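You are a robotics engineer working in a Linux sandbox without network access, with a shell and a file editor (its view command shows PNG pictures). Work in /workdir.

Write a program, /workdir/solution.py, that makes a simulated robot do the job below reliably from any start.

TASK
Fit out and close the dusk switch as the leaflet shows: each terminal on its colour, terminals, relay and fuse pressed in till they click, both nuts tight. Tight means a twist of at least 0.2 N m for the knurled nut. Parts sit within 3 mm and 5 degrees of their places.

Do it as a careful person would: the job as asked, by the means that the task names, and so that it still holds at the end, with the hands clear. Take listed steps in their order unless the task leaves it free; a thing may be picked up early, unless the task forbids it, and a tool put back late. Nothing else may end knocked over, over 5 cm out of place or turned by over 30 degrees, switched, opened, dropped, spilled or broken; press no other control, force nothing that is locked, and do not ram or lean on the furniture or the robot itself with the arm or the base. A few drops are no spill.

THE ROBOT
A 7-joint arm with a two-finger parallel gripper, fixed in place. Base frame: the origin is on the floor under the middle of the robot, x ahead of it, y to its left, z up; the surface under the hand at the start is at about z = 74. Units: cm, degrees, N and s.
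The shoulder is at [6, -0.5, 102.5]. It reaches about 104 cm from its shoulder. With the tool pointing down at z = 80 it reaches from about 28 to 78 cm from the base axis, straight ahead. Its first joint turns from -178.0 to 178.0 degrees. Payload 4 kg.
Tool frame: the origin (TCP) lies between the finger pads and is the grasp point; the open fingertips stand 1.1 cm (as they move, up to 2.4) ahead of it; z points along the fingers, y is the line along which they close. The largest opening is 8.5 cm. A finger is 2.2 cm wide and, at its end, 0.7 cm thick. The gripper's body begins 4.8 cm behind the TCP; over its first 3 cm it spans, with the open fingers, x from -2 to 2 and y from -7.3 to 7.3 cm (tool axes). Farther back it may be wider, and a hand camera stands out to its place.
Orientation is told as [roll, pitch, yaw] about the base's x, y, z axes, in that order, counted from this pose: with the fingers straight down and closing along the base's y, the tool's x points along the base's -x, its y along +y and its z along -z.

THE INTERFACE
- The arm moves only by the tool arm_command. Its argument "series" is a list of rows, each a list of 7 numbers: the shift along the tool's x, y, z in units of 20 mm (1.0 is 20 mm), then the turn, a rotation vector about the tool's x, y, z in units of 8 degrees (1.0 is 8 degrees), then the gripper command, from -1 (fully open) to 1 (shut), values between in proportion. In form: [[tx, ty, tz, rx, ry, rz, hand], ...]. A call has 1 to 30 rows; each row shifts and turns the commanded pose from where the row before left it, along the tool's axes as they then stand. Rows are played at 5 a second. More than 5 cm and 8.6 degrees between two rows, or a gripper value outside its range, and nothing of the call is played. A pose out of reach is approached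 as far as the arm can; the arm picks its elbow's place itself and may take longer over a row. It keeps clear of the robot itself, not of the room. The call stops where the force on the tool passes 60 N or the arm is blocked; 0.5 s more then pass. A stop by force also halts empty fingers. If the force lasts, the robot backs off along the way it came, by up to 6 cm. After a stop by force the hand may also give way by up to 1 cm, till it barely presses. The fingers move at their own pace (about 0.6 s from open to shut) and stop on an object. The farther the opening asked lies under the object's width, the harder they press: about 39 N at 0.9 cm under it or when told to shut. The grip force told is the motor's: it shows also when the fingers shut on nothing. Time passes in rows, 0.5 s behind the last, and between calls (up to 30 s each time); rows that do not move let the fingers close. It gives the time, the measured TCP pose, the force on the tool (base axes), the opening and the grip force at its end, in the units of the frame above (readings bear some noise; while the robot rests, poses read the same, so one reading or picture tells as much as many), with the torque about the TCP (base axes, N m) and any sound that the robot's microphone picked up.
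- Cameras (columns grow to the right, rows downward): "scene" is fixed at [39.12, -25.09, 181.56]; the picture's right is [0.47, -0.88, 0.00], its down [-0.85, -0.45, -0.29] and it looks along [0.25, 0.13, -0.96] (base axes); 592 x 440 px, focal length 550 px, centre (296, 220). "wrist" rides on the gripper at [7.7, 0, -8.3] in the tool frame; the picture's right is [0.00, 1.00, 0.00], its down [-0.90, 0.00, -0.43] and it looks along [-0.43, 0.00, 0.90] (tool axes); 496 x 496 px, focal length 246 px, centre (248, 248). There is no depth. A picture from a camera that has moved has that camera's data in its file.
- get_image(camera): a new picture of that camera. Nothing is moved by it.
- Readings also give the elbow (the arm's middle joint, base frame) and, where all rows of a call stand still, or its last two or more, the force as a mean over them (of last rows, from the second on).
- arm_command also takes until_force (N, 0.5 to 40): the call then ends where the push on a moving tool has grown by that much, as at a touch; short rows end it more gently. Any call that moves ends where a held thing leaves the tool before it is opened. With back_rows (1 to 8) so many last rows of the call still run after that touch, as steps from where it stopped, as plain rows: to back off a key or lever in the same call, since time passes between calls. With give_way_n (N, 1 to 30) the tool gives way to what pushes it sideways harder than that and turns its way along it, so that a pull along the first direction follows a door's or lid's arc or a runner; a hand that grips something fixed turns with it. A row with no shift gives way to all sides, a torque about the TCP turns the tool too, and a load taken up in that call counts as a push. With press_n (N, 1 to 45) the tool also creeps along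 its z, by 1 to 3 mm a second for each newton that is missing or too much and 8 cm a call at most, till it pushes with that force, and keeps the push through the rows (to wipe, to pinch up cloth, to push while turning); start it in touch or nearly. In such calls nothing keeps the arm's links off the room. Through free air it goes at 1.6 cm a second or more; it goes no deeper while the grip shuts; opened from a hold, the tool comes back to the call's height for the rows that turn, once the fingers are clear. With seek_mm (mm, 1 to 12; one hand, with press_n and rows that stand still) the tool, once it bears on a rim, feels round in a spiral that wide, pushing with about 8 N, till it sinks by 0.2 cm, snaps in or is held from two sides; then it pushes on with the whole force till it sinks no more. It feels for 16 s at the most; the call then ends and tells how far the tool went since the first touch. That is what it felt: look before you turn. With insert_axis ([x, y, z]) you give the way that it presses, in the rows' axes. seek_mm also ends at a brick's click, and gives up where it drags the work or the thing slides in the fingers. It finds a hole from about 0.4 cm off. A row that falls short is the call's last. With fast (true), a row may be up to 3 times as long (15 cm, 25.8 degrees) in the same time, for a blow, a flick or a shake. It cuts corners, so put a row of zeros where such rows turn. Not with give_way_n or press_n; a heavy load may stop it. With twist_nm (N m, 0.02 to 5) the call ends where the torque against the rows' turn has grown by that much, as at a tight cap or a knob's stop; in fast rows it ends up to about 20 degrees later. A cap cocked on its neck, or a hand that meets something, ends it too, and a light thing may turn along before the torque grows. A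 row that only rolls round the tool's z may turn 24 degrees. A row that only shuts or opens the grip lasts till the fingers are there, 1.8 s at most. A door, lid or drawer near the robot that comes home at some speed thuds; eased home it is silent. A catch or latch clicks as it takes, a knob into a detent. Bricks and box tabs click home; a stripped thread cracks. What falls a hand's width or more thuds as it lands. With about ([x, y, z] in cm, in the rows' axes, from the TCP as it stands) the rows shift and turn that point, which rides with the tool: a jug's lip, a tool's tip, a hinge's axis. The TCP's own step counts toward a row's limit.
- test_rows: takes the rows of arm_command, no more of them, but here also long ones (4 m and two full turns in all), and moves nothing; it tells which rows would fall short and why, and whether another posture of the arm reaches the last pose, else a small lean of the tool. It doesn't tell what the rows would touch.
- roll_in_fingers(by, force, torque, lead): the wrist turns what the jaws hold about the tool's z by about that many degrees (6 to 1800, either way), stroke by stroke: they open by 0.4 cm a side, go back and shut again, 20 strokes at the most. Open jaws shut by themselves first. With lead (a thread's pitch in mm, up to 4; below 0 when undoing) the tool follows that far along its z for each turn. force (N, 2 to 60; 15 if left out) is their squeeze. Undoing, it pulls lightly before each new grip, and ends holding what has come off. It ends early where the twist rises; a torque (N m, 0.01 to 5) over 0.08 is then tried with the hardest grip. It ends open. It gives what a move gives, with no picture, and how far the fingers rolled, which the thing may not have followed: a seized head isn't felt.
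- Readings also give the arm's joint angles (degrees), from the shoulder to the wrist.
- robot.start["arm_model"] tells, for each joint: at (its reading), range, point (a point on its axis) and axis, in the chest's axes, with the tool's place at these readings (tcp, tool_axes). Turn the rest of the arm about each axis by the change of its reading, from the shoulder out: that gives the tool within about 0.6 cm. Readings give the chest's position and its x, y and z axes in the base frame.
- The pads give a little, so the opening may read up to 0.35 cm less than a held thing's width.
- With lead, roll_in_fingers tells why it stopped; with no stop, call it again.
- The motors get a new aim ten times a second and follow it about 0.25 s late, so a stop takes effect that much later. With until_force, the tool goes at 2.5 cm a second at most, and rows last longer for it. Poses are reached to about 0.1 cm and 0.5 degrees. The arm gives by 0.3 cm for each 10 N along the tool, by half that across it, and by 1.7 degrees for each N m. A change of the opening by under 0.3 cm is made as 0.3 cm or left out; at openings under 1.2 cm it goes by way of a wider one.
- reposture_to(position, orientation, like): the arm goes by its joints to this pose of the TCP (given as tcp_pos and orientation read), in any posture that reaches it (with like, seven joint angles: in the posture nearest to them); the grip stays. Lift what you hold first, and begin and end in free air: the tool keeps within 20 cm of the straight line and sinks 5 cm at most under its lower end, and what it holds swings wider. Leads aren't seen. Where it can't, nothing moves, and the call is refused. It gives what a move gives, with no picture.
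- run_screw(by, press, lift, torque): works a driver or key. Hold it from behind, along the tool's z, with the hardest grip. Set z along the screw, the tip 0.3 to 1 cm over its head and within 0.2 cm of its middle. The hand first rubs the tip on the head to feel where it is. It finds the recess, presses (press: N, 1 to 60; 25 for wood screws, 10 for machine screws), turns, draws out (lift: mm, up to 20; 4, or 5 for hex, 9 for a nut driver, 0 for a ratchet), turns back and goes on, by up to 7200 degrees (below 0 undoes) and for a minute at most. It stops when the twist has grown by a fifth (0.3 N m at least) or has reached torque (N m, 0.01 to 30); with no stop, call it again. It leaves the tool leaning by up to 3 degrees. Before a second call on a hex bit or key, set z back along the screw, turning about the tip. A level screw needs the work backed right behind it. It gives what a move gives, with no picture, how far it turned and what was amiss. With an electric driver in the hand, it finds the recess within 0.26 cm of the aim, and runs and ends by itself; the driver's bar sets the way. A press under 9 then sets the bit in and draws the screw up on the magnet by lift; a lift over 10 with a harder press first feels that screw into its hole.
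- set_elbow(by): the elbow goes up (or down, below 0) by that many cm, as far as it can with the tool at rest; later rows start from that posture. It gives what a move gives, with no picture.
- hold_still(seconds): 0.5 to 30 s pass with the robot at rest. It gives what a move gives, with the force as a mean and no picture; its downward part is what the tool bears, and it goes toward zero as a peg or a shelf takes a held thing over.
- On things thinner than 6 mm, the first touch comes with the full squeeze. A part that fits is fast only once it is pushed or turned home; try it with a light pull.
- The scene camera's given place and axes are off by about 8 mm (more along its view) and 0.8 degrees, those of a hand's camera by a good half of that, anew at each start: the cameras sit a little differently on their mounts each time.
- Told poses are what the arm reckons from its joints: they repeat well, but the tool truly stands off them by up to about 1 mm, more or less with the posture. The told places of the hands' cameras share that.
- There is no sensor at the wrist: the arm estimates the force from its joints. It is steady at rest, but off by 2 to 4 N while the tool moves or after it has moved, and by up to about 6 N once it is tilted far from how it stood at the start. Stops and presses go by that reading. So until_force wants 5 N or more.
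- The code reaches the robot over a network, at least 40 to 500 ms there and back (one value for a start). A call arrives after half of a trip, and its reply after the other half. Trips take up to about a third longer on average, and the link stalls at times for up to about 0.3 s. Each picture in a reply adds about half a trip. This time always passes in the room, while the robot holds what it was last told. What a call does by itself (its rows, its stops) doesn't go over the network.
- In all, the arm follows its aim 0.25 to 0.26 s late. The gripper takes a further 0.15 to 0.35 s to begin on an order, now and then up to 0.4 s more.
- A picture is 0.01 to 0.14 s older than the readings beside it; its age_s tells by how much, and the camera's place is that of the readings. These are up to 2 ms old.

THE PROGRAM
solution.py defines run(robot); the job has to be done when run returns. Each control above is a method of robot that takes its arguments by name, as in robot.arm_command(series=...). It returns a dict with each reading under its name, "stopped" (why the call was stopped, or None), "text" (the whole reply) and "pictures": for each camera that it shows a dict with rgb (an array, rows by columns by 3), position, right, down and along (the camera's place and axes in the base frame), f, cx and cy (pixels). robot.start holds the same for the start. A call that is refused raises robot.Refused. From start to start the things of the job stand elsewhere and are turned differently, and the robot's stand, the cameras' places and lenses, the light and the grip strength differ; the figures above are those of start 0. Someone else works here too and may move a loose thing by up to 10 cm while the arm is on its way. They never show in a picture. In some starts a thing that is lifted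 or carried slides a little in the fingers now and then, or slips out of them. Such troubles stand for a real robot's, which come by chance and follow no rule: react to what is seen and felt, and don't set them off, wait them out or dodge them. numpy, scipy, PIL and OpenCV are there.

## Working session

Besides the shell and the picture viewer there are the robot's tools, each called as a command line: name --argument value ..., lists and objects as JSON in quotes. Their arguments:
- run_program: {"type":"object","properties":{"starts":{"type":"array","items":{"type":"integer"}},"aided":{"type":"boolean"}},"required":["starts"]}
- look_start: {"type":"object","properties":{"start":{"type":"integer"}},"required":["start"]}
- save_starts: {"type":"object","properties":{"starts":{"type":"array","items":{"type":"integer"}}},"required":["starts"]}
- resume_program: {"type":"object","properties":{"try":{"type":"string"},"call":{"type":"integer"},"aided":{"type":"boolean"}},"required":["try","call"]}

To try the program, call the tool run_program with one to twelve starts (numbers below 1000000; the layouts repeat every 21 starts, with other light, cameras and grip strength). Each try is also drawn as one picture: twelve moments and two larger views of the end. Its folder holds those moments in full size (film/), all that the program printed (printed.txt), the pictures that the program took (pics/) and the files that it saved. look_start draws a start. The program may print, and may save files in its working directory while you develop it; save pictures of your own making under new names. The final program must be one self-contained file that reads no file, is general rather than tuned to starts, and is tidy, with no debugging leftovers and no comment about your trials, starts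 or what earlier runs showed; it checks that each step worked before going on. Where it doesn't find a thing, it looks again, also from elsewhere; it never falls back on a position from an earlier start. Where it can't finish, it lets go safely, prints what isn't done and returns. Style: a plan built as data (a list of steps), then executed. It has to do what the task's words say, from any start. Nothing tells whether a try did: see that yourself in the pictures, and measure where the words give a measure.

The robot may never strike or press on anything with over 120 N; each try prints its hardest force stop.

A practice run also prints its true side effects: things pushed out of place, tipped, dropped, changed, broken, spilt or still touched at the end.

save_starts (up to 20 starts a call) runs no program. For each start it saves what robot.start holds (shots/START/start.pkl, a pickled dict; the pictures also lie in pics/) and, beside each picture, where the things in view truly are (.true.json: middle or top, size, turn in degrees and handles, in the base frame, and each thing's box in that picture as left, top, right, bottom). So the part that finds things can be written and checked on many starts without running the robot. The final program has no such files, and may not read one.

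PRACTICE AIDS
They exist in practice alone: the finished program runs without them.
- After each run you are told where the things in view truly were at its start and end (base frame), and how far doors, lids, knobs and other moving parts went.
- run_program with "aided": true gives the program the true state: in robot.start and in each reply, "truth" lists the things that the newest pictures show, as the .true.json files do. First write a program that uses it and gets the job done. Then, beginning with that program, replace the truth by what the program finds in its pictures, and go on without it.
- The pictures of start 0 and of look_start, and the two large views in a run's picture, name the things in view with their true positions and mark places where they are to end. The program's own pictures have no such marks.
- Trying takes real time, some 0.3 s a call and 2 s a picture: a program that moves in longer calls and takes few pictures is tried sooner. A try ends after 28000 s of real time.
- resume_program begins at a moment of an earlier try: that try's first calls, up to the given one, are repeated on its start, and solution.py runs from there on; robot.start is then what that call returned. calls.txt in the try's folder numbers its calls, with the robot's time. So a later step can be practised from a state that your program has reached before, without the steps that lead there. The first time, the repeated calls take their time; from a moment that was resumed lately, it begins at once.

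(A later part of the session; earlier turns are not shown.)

run_program --starts '[20,82,84,85,86,87,88,89,90,91,92,96]'

```text
start 20: the program ran to its end; ended at 2706 s after 1286 calls; force stops 0; side effects: none; picture: runs/031_start20/film.png
truly, at the start (base frame, cm): dusk switch case middle [57.2, -14.0, 78.0], turned -116.0 degrees; slide-in grommet middle [62.3, -35.3, 75.9], turned -45.0 degrees; slide-in grommet middle [49.5, -45.4, 75.9], turned -37.0 degrees; sensor lid middle [74.8, -46.3, 77.6], turned 175.0 degrees; rail terminal middle [74.7, 17.7, 75.5], turned 82.0 degrees; rail terminal middle [61.5, 22.3, 75.5], turned 86.0 degrees; rail terminal middle [61.6, 17.6, 75.5], turned -76.0 degrees; plug-in relay middle [53.1, 2.7, 76.0], turned 75.0 degrees; plug-in fuse middle [57.9, 0.9, 75.3], turned -165.0 degrees; knurled nut middle [51.1, -39.8, 75.6], turned -161.0 degrees; knurled nut middle [60.6, -50.5, 75.6], turned -138.0 degrees; electrics board middle [64.0, 11.7, 75.0], turned -86.0 degrees
truly, at the end (base frame, cm): dusk switch case middle [52.4, -11.6, 78.0], turned -114.0 degrees; slide-in grommet middle [49.7, -17.8, 77.0], turned 66.0 degrees; sensor lid middle [52.4, -11.6, 80.7], turned -114.0 degrees; knurled nut middle [47.3, -9.3, 81.5], turned -161.0 degrees; knurled nut middle [57.5, -13.9, 81.5], turned 51.0 degrees; closing board middle [62.9, -42.0, 74.4], turned -85.0 degrees
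Trouble: the second nut isn't in its place
Trouble: the arm didn't arrive: the held thing left the tool; the commanded pose is now the measured one
The dusk switch is fitted out and closed.

start 82: the program ran to its end; ended at 4046 s after 1612 calls; force stops 0; side effects: none; picture: runs/031_start82/film.png
truly, at the start (base frame, cm): dusk switch case middle [59.2, -32.4, 78.0], turned -105.0 degrees; slide-in grommet middle [60.4, -53.6, 75.9], turned 82.0 degrees; slide-in grommet middle [49.4, -51.1, 75.9], turned -50.0 degrees; sensor lid middle [67.2, -67.1, 77.6], turned 69.0 degrees; rail terminal middle [72.5, -4.4, 75.5], turned -178.0 degrees; rail terminal middle [65.4, -9.8, 75.5], turned -166.0 degrees; rail terminal middle [49.6, -19.1, 74.6], turned -37.0 degrees; plug-in relay middle [65.2, -1.7, 76.0], turned 148.0 degrees; plug-in fuse middle [76.2, 0.2, 75.3], turned 168.0 degrees; knurled nut middle [73.9, -48.2, 75.6], turned -2.0 degrees; knurled nut middle [57.9, -48.1, 75.6], turned 34.0 degrees
truly, at the end (base frame, cm): dusk switch case middle [59.2, -32.4, 78.0], turned -105.0 degrees; slide-in grommet middle [61.0, -25.9, 77.0], turned -106.0 degrees; slide-in grommet middle [57.4, -38.9, 77.0], turned -106.0 degrees; sensor lid middle [59.2, -32.4, 80.7], turned 75.0 degrees; knurled nut middle [64.6, -33.9, 81.5], turned 73.0 degrees; knurled nut middle [53.8, -30.9, 81.5], turned 38.0 degrees; electrics board middle [63.5, -8.2, 75.0], turned -97.0 degrees
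Trouble: the arm didn't arrive: the held thing left the tool; the commanded pose is now the measured one
Trouble: the arm didn't arrive: the held thing left the tool; the commanded pose is now the measured one
Trouble: the arm didn't arrive: the held thing left the tool; the commanded pose is now the measured one
Trouble: the arm didn't arrive: the held thing left the tool; the commanded pose is now the measured one
Trouble: the arm didn't arrive: the held thing left the tool; the commanded pose is now the measured one
Trouble: the arm stopped on its way: stopped in row 4: the held thing left the tool; the commanded pose is now the measured one
Trouble: the arm didn't arrive: the held thing left the tool; the commanded pose is now the measured one
The dusk switch is fitted out and closed.

start 84: the program ran to its end; ended at 2804 s after 1266 calls; force stops 0; side effects: none; picture: runs/031_start84/film.png
truly, at the start (base frame, cm): dusk switch case middle [59.5, -12.5, 78.0], turned -118.0 degrees; slide-in grommet middle [62.0, -26.2, 75.2], turned -175.0 degrees; slide-in grommet middle [72.8, -29.3, 75.9], turned -15.0 degrees; sensor lid middle [72.8, -45.7, 77.6], turned 102.0 degrees; rail terminal middle [63.9, 22.9, 75.2], turned 89.0 degrees; rail terminal middle [73.4, 11.9, 75.5], turned -27.0 degrees; rail terminal middle [72.1, 7.4, 75.5], turned 88.0 degrees; plug-in relay middle [64.3, 17.7, 76.0], turned 46.0 degrees; plug-in fuse middle [58.7, 12.3, 76.5], turned -91.0 degrees; knurled nut middle [49.1, -28.7, 75.1], turned -100.0 degrees; knurled nut middle [58.5, -33.9, 75.6], turned 85.0 degrees; electrics board middle [63.5, 11.1, 75.0], turned -91.0 degrees; dusk switch leaflet middle [91.1, -12.1, 87.3], turned -90.0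 degrees
truly, at the end (base frame, cm): dusk switch case middle [59.4, -12.6, 78.0], turned -118.0 degrees; sensor lid middle [59.4, -12.5, 80.7], turned 62.0 degrees; knurled nut middle [64.4, -15.2, 81.5], turned -75.0 degrees; knurled nut middle [54.5, -9.9, 81.5], turned 74.0 degrees; closing board middle [64.0, -39.0, 74.4], turned -90.0 degrees; electrics board middle [63.3, 11.1, 75.0], turned -91.0 degrees
Trouble: the black terminal isn't held as it should be
Trouble: the lid isn't held as it should be
The dusk switch is fitted out and closed.

start 85: the program ran to its end; ended at 2476 s after 1109 calls; force stops 0; side effects: none; picture: runs/031_start85/film.png
truly, at the start (base frame, cm): dusk switch case middle [65.9, -2.8, 78.0], turned -158.0 degrees; slide-in grommet middle [59.7, -37.8, 75.9], turned 39.0 degrees; slide-in grommet middle [57.3, -30.8, 75.9], turned 141.0 degrees; sensor lid middle [70.6, -27.7, 77.6], turned -94.0 degrees; rail terminal middle [64.3, 31.5, 75.5], turned 37.0 degrees; rail terminal middle [64.1, 12.8, 75.5], turned 168.0 degrees; rail terminal middle [47.6, 19.0, 74.6], turned 140.0 degrees; plug-in relay middle [48.1, 10.9, 75.5], turned 160.0 degrees; plug-in fuse middle [73.3, 29.8, 75.3], turned -150.0 degrees; knurled nut middle [65.9, -39.7, 75.1], turned 177.0 degrees; knurled nut middle [50.7, -32.4, 75.6], turned 6.0 degrees; electrics board middle [64.0, 21.0, 75.0], turned -90.0 degrees
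truly, at the end (base frame, cm): dusk switch case middle [65.8, -2.8, 78.0], turned -158.0 degrees; slide-in grommet middle [59.5, -5.3, 77.0], turned 22.0 degrees; sensor lid middle [65.8, -2.8, 80.7], turned 22.0 degrees; knurled nut middle [63.7, 2.4, 81.5], turned 56.0 degrees; knurled nut middle [67.9, -8.0, 81.5], turned -79.0 degrees; closing board middle [63.7, -27.7, 74.4], turned -90.0 degrees
The dusk switch is fitted out and closed.

start 86: the program ran to its end; ended at 2883 s after 1323 calls; force stops 0; side effects: none; picture: runs/031_start86/film.png
truly, at the start (base frame, cm): dusk switch case middle [66.8, -7.7, 78.0], turned 33.0 degrees; slide-in grommet middle [70.2, -22.1, 74.6], turned -97.0 degrees; slide-in grommet middle [68.0, -30.6, 75.9], turned 153.0 degrees; sensor lid middle [67.7, -45.0, 77.6], turned 117.0 degrees; rail terminal middle [75.6, 26.4, 75.5], turned 31.0 degrees; rail terminal middle [49.9, 12.7, 75.5], turned 90.0 degrees; rail terminal middle [73.4, 9.9, 75.5], turned -15.0 degrees; plug-in relay middle [73.8, 19.7, 76.0], turned 117.0 degrees; plug-in fuse middle [63.9, 18.9, 75.3], turned -173.0 degrees; knurled nut middle [59.0, -30.5, 75.6], turned -72.0 degrees; knurled nut middle [49.5, -22.5, 74.9], turned 138.0 degrees; electrics board middle [63.0, 17.6, 75.0], turned -93.0 degrees
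truly, at the end (base frame, cm): dusk switch case middle [66.8, -7.7, 78.0], turned 33.0 degrees; slide-in grommet middle [61.1, -11.4, 77.0], turned -147.0 degrees; sensor lid middle [66.9, -7.8, 80.7], turned 33.0 degrees; knurled nut middle [63.8, -3.0, 81.5], turned -59.0 degrees; knurled nut middle [69.9, -12.4, 81.5], turned -178.0 degrees; closing board middle [63.3, -33.9, 74.4], turned -97.0 degrees
Trouble: the arm didn't arrive: the held thing left the tool; the commanded pose is now the measured one
Trouble: the yellow terminal isn't held as it should be
Trouble: the arm didn't arrive: the held thing left the tool; the commanded pose is now the measured one
Trouble: the arm stopped on its way: stopped in row 4: the held thing left the tool; the commanded pose is now the measured one
The dusk switch is fitted out and closed.

start 87: the program ran to its end; ended at 2655 s after 1266 calls; force stops 0; side effects: none; picture: runs/031_start87/film.png
truly, at the start (base frame, cm): dusk switch case middle [63.3, -15.4, 78.0], turned -172.0 degrees; slide-in grommet middle [56.9, -32.0, 75.9], turned -47.0 degrees; slide-in grommet middle [65.4, -26.0, 75.2], turned 180.0 degrees; sensor lid middle [63.2, -49.8, 77.6], turned -141.0 degrees; rail terminal middle [76.4, 6.4, 75.5], turned -152.0 degrees; rail terminal middle [69.0, 20.2, 75.5], turned 75.0 degrees; rail terminal middle [57.3, 3.2, 75.5], turned -145.0 degrees; plug-in relay middle [79.7, 11.4, 76.0], turned -3.0 degrees; plug-in fuse middle [61.6, -1.1, 75.3], turned -173.0 degrees; knurled nut middle [81.4, -27.1, 75.1], turned -32.0 degrees; knurled nut middle [54.7, -27.0, 75.1], turned -178.0 degrees
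truly, at the end (base frame, cm): dusk switch case middle [63.3, -15.4, 78.0], turned -172.0 degrees; slide-in grommet middle [56.6, -16.3, 77.0], turned 8.0 degrees; sensor lid middle [63.3, -15.4, 80.7], turned 8.0 degrees; knurled nut middle [62.5, -9.8, 81.5], turned 9.0 degrees; knurled nut middle [64.1, -20.9, 81.5], turned 140.0 degrees
The dusk switch is fitted out and closed.

start 88: the program ran to its end; ended at 3229 s after 1364 calls; force stops 0; side effects: none; picture: runs/031_start88/film.png
truly, at the start (base frame, cm): dusk switch case middle [56.6, -1.7, 78.0], turned 91.0 degrees; slide-in grommet middle [51.7, -26.3, 75.9], turned 121.0 degrees; slide-in grommet middle [58.3, -23.8, 75.9], turned -74.0 degrees; sensor lid middle [68.8, -36.3, 77.6], turned -4.0 degrees; rail terminal middle [68.0, 11.0, 75.5], turned -81.0 degrees; rail terminal middle [78.6, 22.2, 75.4], turned -2.0 degrees; rail terminal middle [64.4, 11.8, 75.5], turned -36.0 degrees; plug-in relay middle [74.8, 30.9, 76.0], turned -24.0 degrees; plug-in fuse middle [71.1, 33.1, 74.4], turned -104.0 degrees; knurled nut middle [68.8, -21.4, 75.6], turned -82.0 degrees; knurled nut middle [52.8, -17.1, 75.1], turned -8.0 degrees; electrics board middle [64.1, 20.6, 75.0], turned -92.0 degrees
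truly, at the end (base frame, cm): dusk switch case middle [56.6, -1.7, 78.0], turned 91.0 degrees; sensor lid middle [56.6, -1.7, 80.7], turned 92.0 degrees; knurled nut middle [62.2, -1.6, 81.5], turned -74.0 degrees; knurled nut middle [51.0, -1.8, 81.5], turned 2.0 degrees; closing board middle [64.7, -29.2, 74.4], turned -91.0 degrees
Trouble: the arm didn't arrive: the held thing left the tool; the commanded pose is now the measured one
Trouble: the lid isn't held as it should be
Trouble: the lid isn't held as it should be
Trouble: the second nut isn't held as it should be
The dusk switch is fitted out and closed.

start 89: the program ran to its end; ended at 2360 s after 1111 calls; force stops 0; side effects: none; picture: runs/031_start89/film.png
truly, at the start (base frame, cm): dusk switch case middle [61.9, -4.6, 78.0], turned -148.0 degrees; slide-in grommet middle [69.9, -22.2, 75.9], turned -146.0 degrees; slide-in grommet middle [55.9, -26.5, 75.9], turned 93.0 degrees; sensor lid middle [80.1, -33.9, 77.6], turned 86.0 degrees; rail terminal middle [66.2, 11.6, 75.3], turned -70.0 degrees; rail terminal middle [78.7, 31.5, 75.5], turned 18.0 degrees; rail terminal middle [61.3, 19.0, 75.5], turned 23.0 degrees; plug-in relay middle [79.6, 13.9, 75.3], turned -86.0 degrees; plug-in fuse middle [64.9, 24.4, 75.3], turned 94.0 degrees; knurled nut middle [59.7, -40.8, 75.2], turned -165.0 degrees; knurled nut middle [54.2, -32.6, 75.1], turned -56.0 degrees
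truly, at the end (base frame, cm): dusk switch case middle [61.9, -4.6, 78.0], turned -149.0 degrees; slide-in grommet middle [56.1, -8.1, 77.0], turned -149.0 degrees; sensor lid middle [61.9, -4.6, 80.7], turned -149.0 degrees; knurled nut middle [59.0, 0.2, 81.5], turned 146.0 degrees; knurled nut middle [64.8, -9.4, 81.5], turned -109.0 degrees; closing board middle [69.0, -29.0, 74.4], turned -90.0 degrees
The dusk switch is fitted out and closed.

start 90: the program ran to its end; ended at 2377 s after 1087 calls; force stops 0; side effects: none; picture: runs/031_start90/film.png
truly, at the start (base frame, cm): dusk switch case middle [61.1, -3.7, 78.0], turned 8.0 degrees; slide-in grommet middle [53.6, -21.2, 75.9], turned 153.0 degrees; slide-in grommet middle [42.5, -34.4, 74.6], turned 93.0 degrees; sensor lid middle [59.3, -35.0, 77.6], turned -84.0 degrees; rail terminal middle [71.9, 24.3, 75.3], turned 2.0 degrees; rail terminal middle [54.4, 23.5, 75.5], turned -56.0 degrees; rail terminal middle [47.2, 12.2, 75.5], turned 128.0 degrees; plug-in relay middle [57.0, 29.3, 76.0], turned 32.0 degrees; plug-in fuse middle [55.3, 14.2, 75.3], turned -4.0 degrees; knurled nut middle [68.8, -18.3, 75.6], turned -88.0 degrees; knurled nut middle [46.1, -22.3, 75.6], turned -139.0 degrees; closing board middle [58.8, -29.5, 74.4], turned -88.0 degrees
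truly, at the end (base frame, cm): dusk switch case middle [61.1, -3.7, 78.0], turned 7.0 degrees; slide-in grommet middle [54.4, -4.6, 77.0], turned -172.0 degrees; sensor lid middle [61.1, -3.7, 80.7], turned 7.0 degrees; knurled nut middle [61.9, -9.3, 81.5], turned -44.0 degrees; knurled nut middle [60.4, 1.8, 81.5], turned 152.0 degrees; closing board middle [58.8, -29.5, 74.4], turned -88.0 degrees; electrics board middle [57.3, 21.1, 75.0], turned -88.0 degrees
The dusk switch is fitted out and closed.

start 91: the program ran to its end; ended at 4066 s after 1557 calls; force stops 0; side effects: none; picture: runs/031_start91/film.png
truly, at the start (base frame, cm): dusk switch case middle [59.8, -4.8, 78.0], turned 167.0 degrees; slide-in grommet middle [63.6, -40.8, 75.9], turned 37.0 degrees; slide-in grommet middle [44.7, -24.7, 75.9], turned 150.0 degrees; sensor lid middle [63.1, -31.0, 77.6], turned -86.0 degrees; rail terminal middle [46.6, 13.6, 75.5], turned 178.0 degrees; rail terminal middle [54.8, 10.3, 75.5], turned -90.0 degrees; rail terminal middle [51.2, 11.1, 75.5], turned -132.0 degrees; plug-in relay middle [58.1, 16.0, 76.0], turned -170.0 degrees; plug-in fuse middle [66.9, 25.6, 75.3], turned -165.0 degrees; knurled nut middle [57.9, -19.6, 75.2], turned 155.0 degrees; knurled nut middle [45.9, -38.9, 75.6], turned -169.0 degrees; electrics board middle [58.6, 21.3, 75.0], turned -88.0 degrees
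truly, at the end (base frame, cm): dusk switch case middle [59.8, -4.8, 78.0], turned 167.0 degrees; slide-in grommet middle [53.2, -3.3, 77.0], turned 167.0 degrees; sensor lid middle [59.8, -4.8, 80.7], turned -13.0 degrees; knurled nut middle [61.0, 0.6, 81.5], turned -127.0 degrees; knurled nut middle [58.5, -10.3, 81.5], turned 160.0 degrees; closing board middle [58.6, -31.3, 74.4], turned -86.0 degrees
Trouble: the arm didn't arrive: the held thing left the tool; the commanded pose is now the measured one
Trouble: the arm didn't arrive: the held thing left the tool; the commanded pose is now the measured one
Trouble: the arm didn't arrive: the held thing left the tool; the commanded pose is now the measured one
Trouble: the arm didn't arrive: the held thing left the tool; the commanded pose is now the measured one
Trouble: the first grommet isn't held as it should be
Trouble: the arm didn't arrive: the held thing left the tool; the commanded pose is now the measured one
Trouble: the second nut isn't held as it should be
Trouble: the arm didn't arrive: the held thing left the tool; the commanded pose is now the measured one
Trouble: the arm stopped on its way: stopped in row 4: the held thing left the tool; the commanded pose is now the measured one
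The dusk switch is fitted out and closed.

start 92: the program ran to its end; ended at 2689 s after 1270 calls; force stops 0; side effects: none; picture: runs/031_start92/film.png
truly, at the start (base frame, cm): dusk switch case middle [63.2, 0.1, 78.0], turned 158.0 degrees; slide-in grommet middle [51.7, -31.3, 75.9], turned 178.0 degrees; slide-in grommet middle [68.6, -12.8, 75.4], turned 1.0 degrees; sensor lid middle [68.3, -29.8, 77.6], turned 82.0 degrees; rail terminal middle [59.2, 35.1, 75.5], turned 1.0 degrees; rail terminal middle [70.7, 35.1, 75.5], turned 76.0 degrees; rail terminal middle [75.6, 29.1, 75.3], turned -5.0 degrees; plug-in relay middle [71.0, 30.0, 76.0], turned 9.0 degrees; plug-in fuse middle [72.3, 18.6, 75.3], turned -44.0 degrees; knurled nut middle [57.9, -28.6, 75.6], turned -176.0 degrees; knurled nut middle [50.8, -26.6, 75.6], turned -146.0 degrees; closing board middle [64.6, -25.1, 74.4], turned -89.0 degrees; electrics board middle [60.8, 29.5, 75.0], turned -95.0 degrees
truly, at the end (base frame, cm): dusk switch case middle [63.2, 0.2, 78.0], turned 158.0 degrees; slide-in grommet middle [56.9, 2.7, 77.0], turned -22.0 degrees; sensor lid middle [63.2, 0.1, 80.7], turned 158.0 degrees; knurled nut middle [61.1, -5.0, 81.5], turned 139.0 degrees; knurled nut middle [65.3, 5.4, 81.5], turned -177.0 degrees; closing board middle [64.6, -25.1, 74.4], turned -89.0 degrees
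Trouble: the arm didn't arrive: the held thing left the tool; the commanded pose is now the measured one
Trouble: the arm didn't arrive: the held thing left the tool; the commanded pose is now the measured one
Trouble: the arm didn't arrive: the held thing left the tool; the commanded pose is now the measured one
Trouble: the second nut isn't held as it should be
The dusk switch is fitted out and closed.

start 96: the program ran to its end; ended at 2156 s after 1065 calls; force stops 0; side effects: none; picture: runs/031_start96/film.png
truly, at the start (base frame, cm): dusk switch case middle [66.1, -18.7, 78.0], turned -67.0 degrees; slide-in grommet middle [63.6, -41.5, 75.9], turned 23.0 degrees; slide-in grommet middle [62.5, -34.2, 75.9], turned -143.0 degrees; sensor lid middle [75.6, -42.9, 77.6], turned 93.0 degrees; rail terminal middle [58.6, -0.9, 75.5], turned -83.0 degrees; rail terminal middle [83.6, 8.0, 75.1], turned -12.0 degrees; rail terminal middle [54.7, -3.4, 75.5], turned 177.0 degrees; plug-in relay middle [76.7, 11.4, 76.0], turned -5.0 degrees; plug-in fuse middle [73.6, 6.3, 75.3], turned 166.0 degrees; knurled nut middle [57.0, -34.9, 75.6], turned -40.0 degrees; knurled nut middle [55.6, -44.1, 75.6], turned -76.0 degrees
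truly, at the end (base frame, cm): dusk switch case middle [66.1, -18.7, 78.0], turned -67.0 degrees; slide-in grommet middle [63.4, -12.5, 77.0], turned -67.0 degrees; sensor lid middle [66.1, -18.7, 80.7], turned 113.0 degrees; knurled nut middle [71.2, -16.5, 81.5], turned -129.0 degrees; knurled nut middle [60.9, -20.9, 81.5], turned -23.0 degrees
The dusk switch is fitted out and closed.
```

```bash
cd /workdir; ls runs/031_start20 | head; ls runs/031_start20/pics | wc -l; cat runs/031_start20/printed.txt; head -c 1500 runs/031_start20/calls.txt; cat dev/p.sh
```

```text
calls.txt
film
film.png
pics
printed.txt
solution.py
524
Trouble: the second nut isn't in its place
Trouble: the arm didn't arrive: the held thing left the tool; the commanded pose is now the measured one
The dusk switch is fitted out and closed.
1 6.3 s reposture_to
2 21.7 s reposture_to
3 22.5 s arm_command
4 22.6 s get_image
5 24.9 s reposture_to
6 25.7 s arm_command
7 25.8 s get_image
8 42.3 s reposture_to
9 43.0 s arm_command
10 43.1 s get_image
11 58.8 s reposture_to
12 59.6 s arm_command
13 59.6 s get_image
14 64.7 s reposture_to
15 65.5 s arm_command
16 65.5 s get_image
17 73.6 s reposture_to
18 74.5 s arm_command
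19 74.6 s get_image
20 89.0 s reposture_to
21 89.8 s arm_command
22 89.8 s get_image
23 99.5 s reposture_to
24 100.2 s arm_command
25 100.3 s get_image
26 106.4 s reposture_to
27 107.1 s arm_command
28 107.2 s get_image
29 116.3 s reposture_to
30 117.1 s arm_command
31 117.1 s get_image
32 119.7 s reposture_to
33 120.5 s arm_command
34 120.5 s get_image
35 124.3 s reposture_to
36 125.0 s arm_command
37 125.1 s get_image
38 131.0 s reposture_to
39 132.1 s reposture_to
40 132.9 s arm_command
41 133.0 s get_image
42 135.6 s reposture_to
43 136.3 s arm_command
44 136.4 s get_image
45 139.5 s reposture_to
46 140.2 s arm_command
47 140.3 s get_image
48 152.6 s reposture_to
49 154.3 s reposture_to
50 155.1 s arm_command
51 155.1 s get_image
52 159.6 s reposture_to
53 160.3 s arm_command
54 160.4 s get_image
55 163.4 s reposture_to
56 164.2 s arm_command
57 164.4 s get_image
58 170.8 s reposture_to
59 171.6 s arm_command
60 171.7 s get_image
61 175.5 s reposture_to
62 176.3 s arm_command
63 176.3 s get_image
64 179.8 s reposture_to
65 180.5 s arm_command
66 180.6 s get_image
67 187.8 s reposture_to
68 189.5 #!/bin/bash
# p.sh RUN [from-pattern] : compact log
f=$(ls -d /workdir/runs/$1*| head -1)/printed.txt
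[ -f ${f%/*}/log.txt ] && f=${f%/*}/log.txt
sed -n "/${2:-.}/,\$p" $f | sed -e 's/ it found no way there; nothing moved//; s/stopped in row [0-9]*: the force on the tool changed by as much as was asked/TOUCH/; s/; the commanded pose is now the meas[a-z ]*//; s/the tool went since the first touch/went/; s/  */ /g; s/\[ /[/g; s/ \]/]/g; s/ terminal/T/g' | cut -c1-${W:-200}
```

View /workdir/runs/031_start20/film.png

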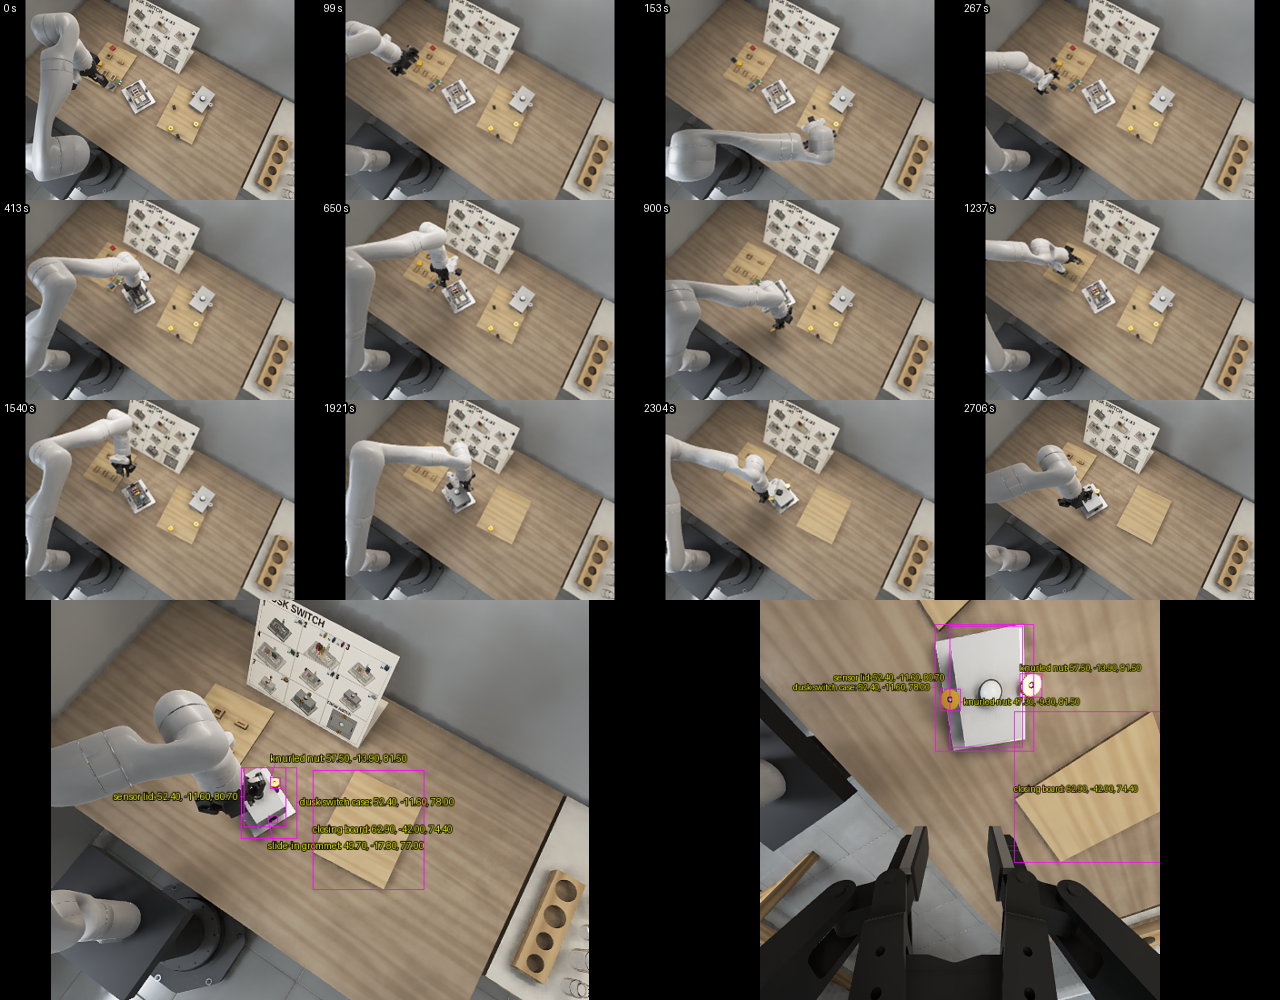

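```bash
cd /workdir; awk '$2>1900' runs/031_start20/calls.txt | awk '{printf "%s:%s:%s  ", $1,$2,substr($4,1,7)} END{print ""}' | fold -w 220; ls runs/031_start20/pics | tail -130 | grep png | tr '\n' ' '; cat dev/mont.py; cat dev/trace.py; cat dev/x1.py
```

```text
1053:1920.9:roll_in  1054:1986.9:roll_in  1055:1998.7:roll_in  1056:2000.1:arm_com  1057:2001.8:arm_com  1058:2004.1:repostu  1059:2005.3:repostu  1060:2006.0:arm_com  1061:2006.1:get_ima  1062:2009.8:repostu  1063:2010.
7:arm_com  1064:2010.8:get_ima  1065:2021.6:repostu  1066:2024.1:repostu  1067:2025.6:arm_com  1068:2025.6:get_ima  1069:2040.8:repostu  1070:2041.9:repostu  1071:2042.7:arm_com  1072:2042.7:get_ima  1073:2047.8:repostu 
 1074:2048.6:arm_com  1075:2048.6:get_ima  1076:2056.5:repostu  1077:2057.7:repostu  1078:2058.5:arm_com  1079:2058.6:get_ima  1080:2061.4:repostu  1081:2062.2:arm_com  1082:2062.3:get_ima  1083:2066.3:repostu  1084:2067
.4:repostu  1085:2068.2:arm_com  1086:2068.3:get_ima  1087:2074.3:repostu  1088:2075.7:arm_com  1089:2076.6:arm_com  1090:2077.4:arm_com  1091:2077.4:get_ima  1092:2080.1:arm_com  1093:2080.8:arm_com  1094:2081.6:arm_com
  1095:2082.3:arm_com  1096:2084.1:arm_com  1097:2085.8:arm_com  1098:2086.5:arm_com  1099:2086.6:get_ima  1100:2089.1:repostu  1101:2089.9:arm_com  1102:2089.9:get_ima  1103:2091.5:arm_com  1104:2092.3:arm_com  1105:209
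2.3:get_ima  1106:2093.2:arm_com  1107:2094.0:arm_com  1108:2094.8:arm_com  1109:2095.5:arm_com  1110:2096.3:arm_com  1111:2096.3:get_ima  1112:2097.3:arm_com  1113:2098.0:arm_com  1114:2098.8:arm_com  1115:2099.5:arm_co
m  1116:2100.3:arm_com  1117:2100.3:get_ima  1118:2101.3:arm_com  1119:2102.1:arm_com  1120:2102.8:arm_com  1121:2103.6:arm_com  1122:2104.3:arm_com  1123:2104.4:get_ima  1124:2105.3:arm_com  1125:2106.1:arm_com  1126:21
06.8:arm_com  1127:2107.6:arm_com  1128:2109.9:arm_com  1129:2175.3:roll_in  1130:2234.9:roll_in  1131:2304.0:roll_in  1132:2306.1:roll_in  1133:2308.1:roll_in  1134:2310.2:roll_in  1135:2312.2:roll_in  1136:2314.3:roll_
in  1137:2316.1:arm_com  1138:2317.8:arm_com  1139:2324.1:repostu  1140:2326.0:repostu  1141:2326.8:arm_com  1142:2326.8:get_ima  1143:2330.3:repostu  1144:2331.0:arm_com  1145:2331.1:get_ima  1146:2333.8:repostu  1147:2
334.6:arm_com  1148:2334.7:get_ima  1149:2340.1:repostu  1150:2340.8:arm_com  1151:2340.9:get_ima  1152:2346.5:arm_com  1153:2347.8:arm_com  1154:2349.8:repostu  1155:2350.6:arm_com  1156:2350.7:get_ima  1157:2362.2:repo
stu  1158:2363.0:arm_com  1159:2363.0:get_ima  1160:2371.3:repostu  1161:2372.1:arm_com  1162:2372.1:get_ima  1163:2383.0:repostu  1164:2383.8:arm_com  1165:2383.9:get_ima  1166:2388.1:repostu  1167:2388.8:arm_com  1168:
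2388.9:get_ima  1169:2391.2:repostu  1170:2391.9:arm_com  1171:2392.0:get_ima  1172:2394.8:repostu  1173:2396.2:arm_com  1174:2397.2:arm_com  1175:2397.9:arm_com  1176:2398.0:get_ima  1177:2400.6:arm_com  1178:2401.4:arm
_com  1179:2403.1:arm_com  1180:2405.4:arm_com  1181:2406.2:arm_com  1182:2406.3:get_ima  1183:2407.7:repostu  1184:2409.2:arm_com  1185:2411.1:arm_com  1186:2424.9:repostu  1187:2425.7:arm_com  1188:2425.8:get_ima  1189
:2437.3:repostu  1190:2438.1:arm_com  1191:2438.1:get_ima  1192:2446.4:repostu  1193:2447.2:arm_com  1194:2447.2:get_ima  1195:2458.2:repostu  1196:2458.9:arm_com  1197:2459.0:get_ima  1198:2474.7:repostu  1199:2475.5:ar
m_com  1200:2475.6:get_ima  1201:2477.9:repostu  1202:2478.8:arm_com  1203:2478.8:get_ima  1204:2495.6:repostu  1205:2496.3:arm_com  1206:2496.4:get_ima  1207:2512.1:repostu  1208:2512.8:arm_com  1209:2512.9:get_ima  121
0:2517.8:repostu  1211:2518.6:arm_com  1212:2518.7:get_ima  1213:2527.1:repostu  1214:2527.9:arm_com  1215:2528.0:get_ima  1216:2537.6:repostu  1217:2538.3:arm_com  1218:2538.4:get_ima  1219:2541.5:repostu  1220:2543.1:r
epostu  1221:2543.8:arm_com  1222:2543.9:get_ima  1223:2545.9:repostu  1224:2546.6:arm_com  1225:2546.7:get_ima  1226:2552.5:repostu  1227:2553.3:arm_com  1228:2553.3:get_ima  1229:2568.9:repostu  1230:2570.0:repostu  12
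31:2570.7:arm_com  1232:2570.8:get_ima  1233:2575.7:repostu  1234:2576.5:arm_com  1235:2576.8:get_ima  1236:2585.0:repostu  1237:2586.3:repostu  1238:2587.1:arm_com  1239:2587.1:get_ima  1240:2590.1:repostu  1241:2590.9:
arm_com  1242:2590.9:get_ima  1243:2595.7:repostu  1244:2596.5:arm_com  1245:2596.5:get_ima  1246:2598.6:repostu  1247:2599.4:arm_com  1248:2599.4:get_ima  1249:2609.0:repostu  1250:2610.3:arm_com  1251:2611.3:arm_com  1
252:2612.0:arm_com  1253:2612.1:get_ima  1254:2614.7:arm_com  1255:2615.5:arm_com  1256:2616.3:arm_com  1257:2617.0:arm_com  1258:2618.8:arm_com  1259:2631.2:roll_in  1260:2642.6:roll_in  1261:2643.9:arm_com  1262:2645.7
:arm_com  1263:2649.0:repostu  1264:2649.8:arm_com  1265:2649.8:get_ima  1266:2653.1:repostu  1267:2653.8:arm_com  1268:2653.9:get_ima  1269:2665.9:repostu  1270:2667.2:repostu  1271:2667.9:arm_com  1272:2668.0:get_ima  
1273:2683.4:repostu  1274:2684.5:repostu  1275:2685.3:arm_com  1276:2685.3:get_ima  1277:2690.3:repostu  1278:2691.1:arm_com  1279:2691.1:get_ima  1280:2699.3:repostu  1281:2700.6:repostu  1282:2701.3:arm_com  1283:2701.
4:get_ima  1284:2702.4:arm_com  1285:2703.7:arm_com  1286:2706.4:repostu  
671_wrist.png 674_wrist.png 679_wrist.png 682_wrist.png 688_wrist.png 696_wrist.png 701_wrist.png 705_wrist.png 711_wrist.png 717_wrist.png 723_wrist.png 732_wrist.png 735_wrist.png 740_wrist.png 747_wrist.png 750_wrist.png 753_wrist.png 756_wrist.png 762_wrist.png 774_wrist.png 778_wrist.png 781_wrist.png 784_wrist.png 787_wrist.png 791_wrist.png 796_wrist.png 802_wrist.png 806_wrist.png 809_wrist.png 815_wrist.png 821_wrist.png 827_wrist.png 838_wrist.png 841_wrist.png 844_wrist.png 847_wrist.png 850_wrist.png 853_wrist.png 856_wrist.png 859_wrist.png 864_wrist.png 873_wrist.png 878_wrist.png 881_wrist.png 887_wrist.png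 893_wrist.png 899_wrist.png 912_wrist.png 915_wrist.png 919_wrist.png 923_wrist.png 926_wrist.png 929_wrist.png 932_wrist.png 935_wrist.png 940_wrist.png 948_wrist.png 955_wrist.png 965_wrist.png 968_wrist.png 973_wrist.png 981_wrist.png 986_wrist.png 989_wrist.png 995_wrist.png import sys
from PIL import Image
def mont(files,out,cols=3,scale=1,crop=None):
    ims=[Image.open(f).convert('RGB') if isinstance(f,str) else Image.fromarray(f) for f in files]
    if crop: ims=[i.crop(crop) for i in ims]
    ims=[i.resize((int(i.width*scale),int(i.height*scale)),Image.LANCZOS) for i in ims]
    w=max(i.width for i in ims);h=max(i.height for i in ims)
    M=Image.new('RGB',(w*min(cols,len(ims)),h*((len(ims)+cols-1)//cols)))
    for i,im in enumerate(ims): M.paste(im,((i%cols)*w,(i//cols)*h))
    M.save(out)
if __name__=='__main__':
    import argparse
    p=argparse.ArgumentParser();p.add_argument('f',nargs='+');p.add_argument('-o',default='/tmp/m.png');p.add_argument('-c',type=int,default=3);p.add_argument('-s',type=float,default=1);p.add_argument('-x',type=int,nargs=4)
    a=p.parse_args();mont(a.f,a.o,a.c,a.s,a.x)
# dev tracing
import pickle,time,base64,zlib
np.set_printoptions(precision=2,suppress=True,linewidth=200)
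import builtins,traceback
LOG=open('log.txt','w',buffering=1); EVENTS=[]
def print(*a):
    builtins.print(*a,file=LOG)
    if str(a[0]).startswith(('Trouble','GAVE')): EVENTS.append(' '.join(map(str,a)).replace('Trouble: ','').replace('the ','').split(';')[0][:60])
KNOWN={'stops so far','hardest press of base, trunk or arm so far','clock','tcp_pos','orientation','wrist_force','mean force','moment','gripper_width','finger_force','joint angles','elbow',"joints allow a turn about the tool's z of",'chest position','chest axes'}
class Spy:
    def __init__(s,robot,n=0):
        s.r=robot; s.n=n; s.start=robot.start; s.Refused=robot.Refused; s.verbose=False; s.truth=None
    def __getattr__(s,k):
        def f(**a):
            try: r=getattr(s.r,k)(**a)
            except s.Refused as e:
                print(' REFUSED',k,e,'from',np.round(s.last['joint angles']),np.round(s.last['tcp_pos']),'to',np.round(a.get('like',0)),np.round(a.get('position',0))); raise
            s.n+=1
            if 'tcp_pos' in r: s.last=r
            if r.get('truth'): s.truth=r['truth']
            odd=[l for l in r['text'].split('\n') if l.strip() and l.split(':')[0] not in KNOWN]
            if (s.verbose or odd) and k!='get_image':
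                print(f" #{s.n} {k[:4]}",{q:v for q,v in a.items() if q not in('series','like','position','orientation','insert_axis')} or '',np.array(r['tcp_pos']),'F',np.round(r['wrist_force']),'w',r['gripper_width'],' / '.join(odd).split('; the commanded')[0][:200] if len(odd)==1 else ' / '.join(o[:170] for o in odd))
            return r
        return f
def overlay(view,items,centre,s=3,half=70):
    c=view.pixels(np.array(centre,float)); A=np.array([[s,0,(half-c[0])*s],[0,s,(half-c[1])*s]])
    im=cv2.warpAffine(np.clip(view.rgb*(0.7+0.3*view.free[...,None]),0,255).astype('u1'),A,(int(2*half*s),int(2*half*s)),flags=cv2.INTER_CUBIC)
    for (sh,T),col in zip(items,[(255,0,255),(0,255,255)]):
        for u in view.pixels(apply(T,sh.seen_from(apply(inv(T),view.eye))[0]))@A[:,:2].T+A[:,2]: cv2.circle(im,tuple(np.round(np.clip(u,-1e4,1e4)).astype(int)),1,col,-1)
    return im
def true_near(spy,p,word):
    c=[x for x in spy.truth or [] if word in x['name']]
    x=min(c,key=lambda x:np.linalg.norm(p-x['centre']),default=None)
    return f"true{np.array(x['centre'])-p} tilt{x['tilt']}" if x else ''
def wrap(cls,name,after=None,before=None):
    f=getattr(cls,name)
    def g(self,*a,**k):
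        b=before(self,*a,**k) if before else None
        r=f(self,*a,**k)
        if after: after(self,r,b,*a,**k)
        return r
    setattr(cls,name,g)
def keep_view(self,r,b): self.last=r
wrap(Arm,'picture',keep_view)
def after_sight(self,r,b,part,move,host=None):
    a=self.arm; T=a.tool@a.load.pose; sp=a.robot; v=a.last
    d=a.load.pose@inv(b[0]); m=f"#{sp.n} sight {part.name} d{(a.load.pose-b[0])[:3,3]} ry{np.degrees(Rotation.from_matrix(d[:3,:3]).as_rotvec()[1]):.1f} e{edge_support(part.kind.shape,T,[v]):.2f} {true_near(sp,apply(T,part.kind.shape.middle),part.name.split()[-1])}/{lean(T):.0f}"
    it=[(part.kind.shape,T)]
    if host:
        h=self.world.things[host]; it.append((h.shape,h.pose)); m+=f" host d{(h.pose-b[1])[:3,3]} {heading(h.pose[:3,0])-heading(b[1][:3,0]):.1f} e{edge_support(h.shape,h.pose,[v],[Thing('',part.kind.shape,T),*self.world.others(host)]):.2f}"
    print(m); cv2.imwrite(f'ov_{sp.n:04d}.png',overlay(v,it,T[:3,3],*((3,70) if part.name!='lid' else (1.2,175)))[...,::-1])
    pickle.dump(dict(told=v.told,seat=v.camera.seat,grey=v.camera.grey,rgb=v.rgb.astype('u1'),tool=v.tool,opening=a.opening,f=v.f,centre=v.centre,before=b[0],after=a.load.pose,part=part.name,host=host,world={k:t.pose for k,t in self.world.things.items()},truth=sp.truth),open(f'sight_{sp.n:04d}.pkl','wb'))
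wrap(Hand,'sight',after_sight,lambda self,part,move,host=None:(self.arm.load.pose.copy(),self.world.things[host].pose.copy() if host else None))
def after_plan(self,m,b,part,seats):
    T=self.world.things[part.name].pose
    if not m: print('plan none: drag',part.name); EVENTS.append('drag'); return
    print(f"plan {part.name} at{T[:3,3]} lean{lean(T):.0f} w{m.width:.1f}/{m.opening:.1f}/{m.release:.1f} tilt {lean(T@m.grasp@DOWN):.0f}>{lean(m.goal@m.grasp@DOWN):.0f} goal{m.goal[:3,3]} lean{lean(m.goal):.0f}",'FINAL'*m.final+'PINCH'*m.pinch,'%.0fs'%(time.process_time()-b))
wrap(Planner,'next_move',after_plan,lambda *a:time.process_time())
def save(job,tag):
    a=job.arm; n=a.robot.n
    pickle.dump(dict(n=n,world={k:t.pose for k,t in job.world.things.items()},seat=a.camera.seat,grey=a.camera.grey,asked=a.asked,load=a.load and (a.load.name,a.load.pose),fitted=job.scout.world.fitted,bays=job.scout.bays,start={k:v for k,v in job.first.items() if k not in('pictures','truth','text')}),open(f'state_{n}.pkl','wb'))
    print(f'== {tag} #{n} clock {a.reading["clock"]:.0f} cpu {time.process_time():.0f}')
ALL={'case':CASE,'leaflet':LEAFLET,**BOARDS,**{k:p.kind.shape for k,p in PARTS.items()}}
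def make(robot,state=None):
    spy=Spy(robot)
    if state:
        st=pickle.loads(zlib.decompress(base64.b64decode(state))); spy.start=st['start']; spy.n=st['n']
    job=Job(spy); job.first=spy.start
    if state:
        a=job.arm; a.reading=robot.start if 'tcp_pos' in robot.start else a.reading
        for k,T in st['world'].items(): job.world.put(k,ALL[k],T)
        job.world.middle=st['world']['case'][:3,3]
        a.camera.seat,a.camera.grey,a.asked=st['seat'],st['grey'],st['asked']; job.scout.world.fitted,job.scout.bays=dict(st['fitted']),st['bays']
        if st['load']: a.load=Thing(st['load'][0],ALL[st['load'][0]],st['load'][1])
    return job

def after_inspect(self,r,b,part):
    t=self.world.things.get(part.name); sp=self.arm.robot
    if t is None: print(f'#{sp.n} inspect {part.name} GONE from {b[:3,3]}'); return
    c=self.world.things['case'].pose; loc=(inv(c)@t.pose)[:3,3]
    m=refit(part.kind,part.colour,t.pose,t.views,self.world,[part.name],(0,)*6)[0]
    print(f"#{sp.n} inspect {part.name} m{m:.2f}/{len(t.views)} d{(t.pose-b)[:3,3]} lean{lean(t.pose):.1f}",f'incase{loc} yaw{heading((inv(c)@t.pose)[:3,0]):.1f}' if np.abs(loc[:2]).max()<8 else '',true_near(sp,apply(t.pose,part.kind.shape.middle),part.name.split()[-1]))
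    cv2.imwrite(f'in_{sp.n:04d}.png',np.hstack([overlay(v,[(t.shape,t.pose)],t.pose[:3,3],*((2.5,45) if part.name!='lid' else (1,150))) for v in t.views[:4]])[...,::-1])
wrap(Scout,'inspect',after_inspect,lambda self,part:self.world.things[part.name].pose.copy())

def before_still(self,name,views):
    if name=='closing board':
        c=self.world.things['case']; s,T=best_fit(CASE,[c.pose],views,blockers=self.world.others('case')); print(f'#{self.arm.robot.n} round: case support {s:.2f}',np.round(gap(T,c.pose),2),'missing',[p.name for p in self.world.missing()] if len(self.world.missing())<8 else 'all')
wrap(Scout,'track',None,before_still)
def after_ident(self,r,b,colour,spot,views=()):
    sp=self.arm.robot; new=[k for k in self.world.things if k not in b]
    print(f'#{sp.n} identify {colour} {spot}',*[f"{k} lean{lean(self.world.things[k].pose):.0f} {true_near(sp,apply(self.world.things[k].pose,PARTS[k].kind.shape.middle),k.split()[-1])}" for k in new] or ['no'])
wrap(Scout,'identify',after_ident,lambda self,*a,**k:set(self.world.things))
DROPS=False; PARTS_GONE=set()
def vd(v): return {k:(x.astype('u1') if k=='rgb' else x) for k,x in vars(v).items() if k not in('tints','camera','novelty')}
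def dump(scout,tag,**k):
    a=scout.arm; pickle.dump(dict(k,world={n:t.pose for n,t in scout.world.things.items()},fitted=dict(scout.world.fitted),seat=a.camera.seat,grey=a.camera.grey,truth=a.robot.truth,missing=[p.name for p in scout.world.missing()]),open(f'{tag}_{a.robot.n:04d}.pkl','wb'))
def run_(robot):
    job=make(robot,STATE); a=job.arm; sp=a.robot
    def loud(on): return lambda self,*x,**k:setattr(sp,'verbose',on)
    def after_align(self,r,b,part,move,host,h): sp.verbose=bool(host); sp.ref=r[:3,3]; sp.verbose and print('  goal tool',r[:3,3])
    wrap(Hand,'align',after_align,loud(False)); wrap(Hand,'let_go',loud(False)); wrap(Hand,'recover',None,loud(False))
    wrap(Hand,'press',loud(False),loud(True))
    def ch(self,part,move):
        if not -.15<a.opening-move.width<.15: print('  hold',a.opening,move.width,a.reading['finger_force'])
    wrap(Hand,'check_hold',None,ch)
    wrap(Job,'screw_on',None,loud(True))
    wrap(Job,'do',lambda self,r,b,step:save(job,step.part.name))
    if DROPS: arm_drops(job)
    if STATE: job.scout.record_case()
    if not STATE:
        a.go_home(); job.persist(job.scout.survey); print(job.scout.bays,[p.name for p in job.scout.world.missing()]); save(job,'survey')
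    for step in make_plan(job.scout.bays):
        if (not ONLY or step.part.name.split()[-1] in ONLY) and step.part.name not in job.scout.world.fitted and not (job.persist(functools.partial(job.do,step)) and job.persist(job.scout.record_case)):
            print('GAVE UP',step.part.name)
            break
            with contextlib.suppress(Trouble): job.hand.recover(); job.scout.view_case()
            PARTS_GONE.add(step.part.name); job.world.things.pop(step.part.name,None)
    job.withdraw(); builtins.print('fitted',len(job.scout.world.fitted),'calls',sp.n,'clock',a.reading['clock'],'cpu',round(time.process_time()),'MB',__import__('resource').getrusage(0).ru_maxrss//1024)
def run(robot):
    try: run_(robot)
    except Exception as e: print(traceback.format_exc()); builtins.print('CRASH',repr(e))
    builtins.print(' | '.join(EVENTS)[:600])
```

```bash
cd /workdir; P=runs/031_start20/pics; python3 dev/mont.py $P/{1091,1099,1102,1105,1111,1117,1123,1142,1145,1148,1151,1176}_wrist.png -c 4 -s 0.8 -o /tmp/m.png 2>&1 || ls $P | sort -n | grep png | tail -100 | tr '\n' ' '
```

```text
Traceback (most recent call last):
  File "/workdir/dev/mont.py", line 14, in <module>
    a=p.parse_args();mont(a.f,a.o,a.c,a.s,a.x)
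                     ~~~~^^^^^^^^^^^^^^^^^^^^^
  File "/workdir/dev/mont.py", line 4, in mont
    ims=[Image.open(f).convert('RGB') if isinstance(f,str) else Image.fromarray(f) for f in files]
         ~~~~~~~~~~^^^
FileNotFoundError: [Errno 2] No such file or directory: 'runs/031_start20/pics/1091_wrist.png'
864_wrist.png 873_wrist.png 878_wrist.png 881_wrist.png 887_wrist.png 893_wrist.png 899_wrist.png 912_wrist.png 915_wrist.png 919_wrist.png 923_wrist.png 926_wrist.png 929_wrist.png 932_wrist.png 935_wrist.png 940_wrist.png 948_wrist.png 955_wrist.png 965_wrist.png 968_wrist.png 973_wrist.png 981_wrist.png 986_wrist.png 989_wrist.png 995_wrist.png 1001_wrist.png 1007_wrist.png 1017_wrist.png 1020_wrist.png 1023_wrist.png 1027_wrist.png 1030_wrist.png 1034_wrist.png 1037_wrist.png 1040_wrist.png 1046_wrist.png 1055_wrist.png 1062_wrist.png 1070_wrist.png 1073_wrist.png 1078_wrist.png 1084_wrist.png 1087_wrist.png 1090_wrist.png 1096_wrist.png 1102_wrist.png 1119_wrist.png 1122_wrist.png 1127_wrist.png 1131_wrist.png 1134_wrist.png 1138_wrist.png 1141_wrist.png 1145_wrist.png 1150_wrist.png 1158_wrist.png 1161_wrist.png 1164_wrist.png 1170_wrist.png 1176_wrist.png 1182_wrist.png 1203_wrist.png 1206_wrist.png 1209_wrist.png 1212_wrist.png 1217_wrist.png 1220_wrist.png 1223_wrist.png 1226_wrist.png 1229_wrist.png 1232_wrist.png 1237_wrist.png 1243_wrist.png 1250_wrist.png 1253_wrist.png 1256_wrist.png 1259_wrist.png 1262_wrist.png 1265_wrist.png 1268_wrist.png 1271_wrist.png 1274_wrist.png 1277_wrist.png 1280_wrist.png 1284_wrist.png 1287_wrist.png 1290_wrist.png 1295_wrist.png 1298_wrist.png 1302_wrist.png 1305_wrist.png 1308_wrist.png 1311_wrist.png 1316_wrist.png 1328_wrist.png 1331_wrist.png 1335_wrist.png 1339_wrist.png 1342_wrist.png 1346_wrist.png 
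```

```bash
cd /workdir; P=runs/031_start20/pics; python3 dev/mont.py $P/{1150,1158,1161,1164,1170,1176,1182,1203,1206,1209,1212,1237}_wrist.png -c 4 -s 0.8 -o /tmp/m.png; cat $P/1182_wrist.json | head -c 900
```

```text
{"position": [47.92, -5.39, 93.66], "right": [0.8257, 0.5641, -0.0045], "down": [0.5132, -0.7477, 0.4214], "along": [0.2344, -0.3503, -0.9069], "f": 246.5, "cx": 248.0, "cy": 248.0, "age_s": 0.085}
```

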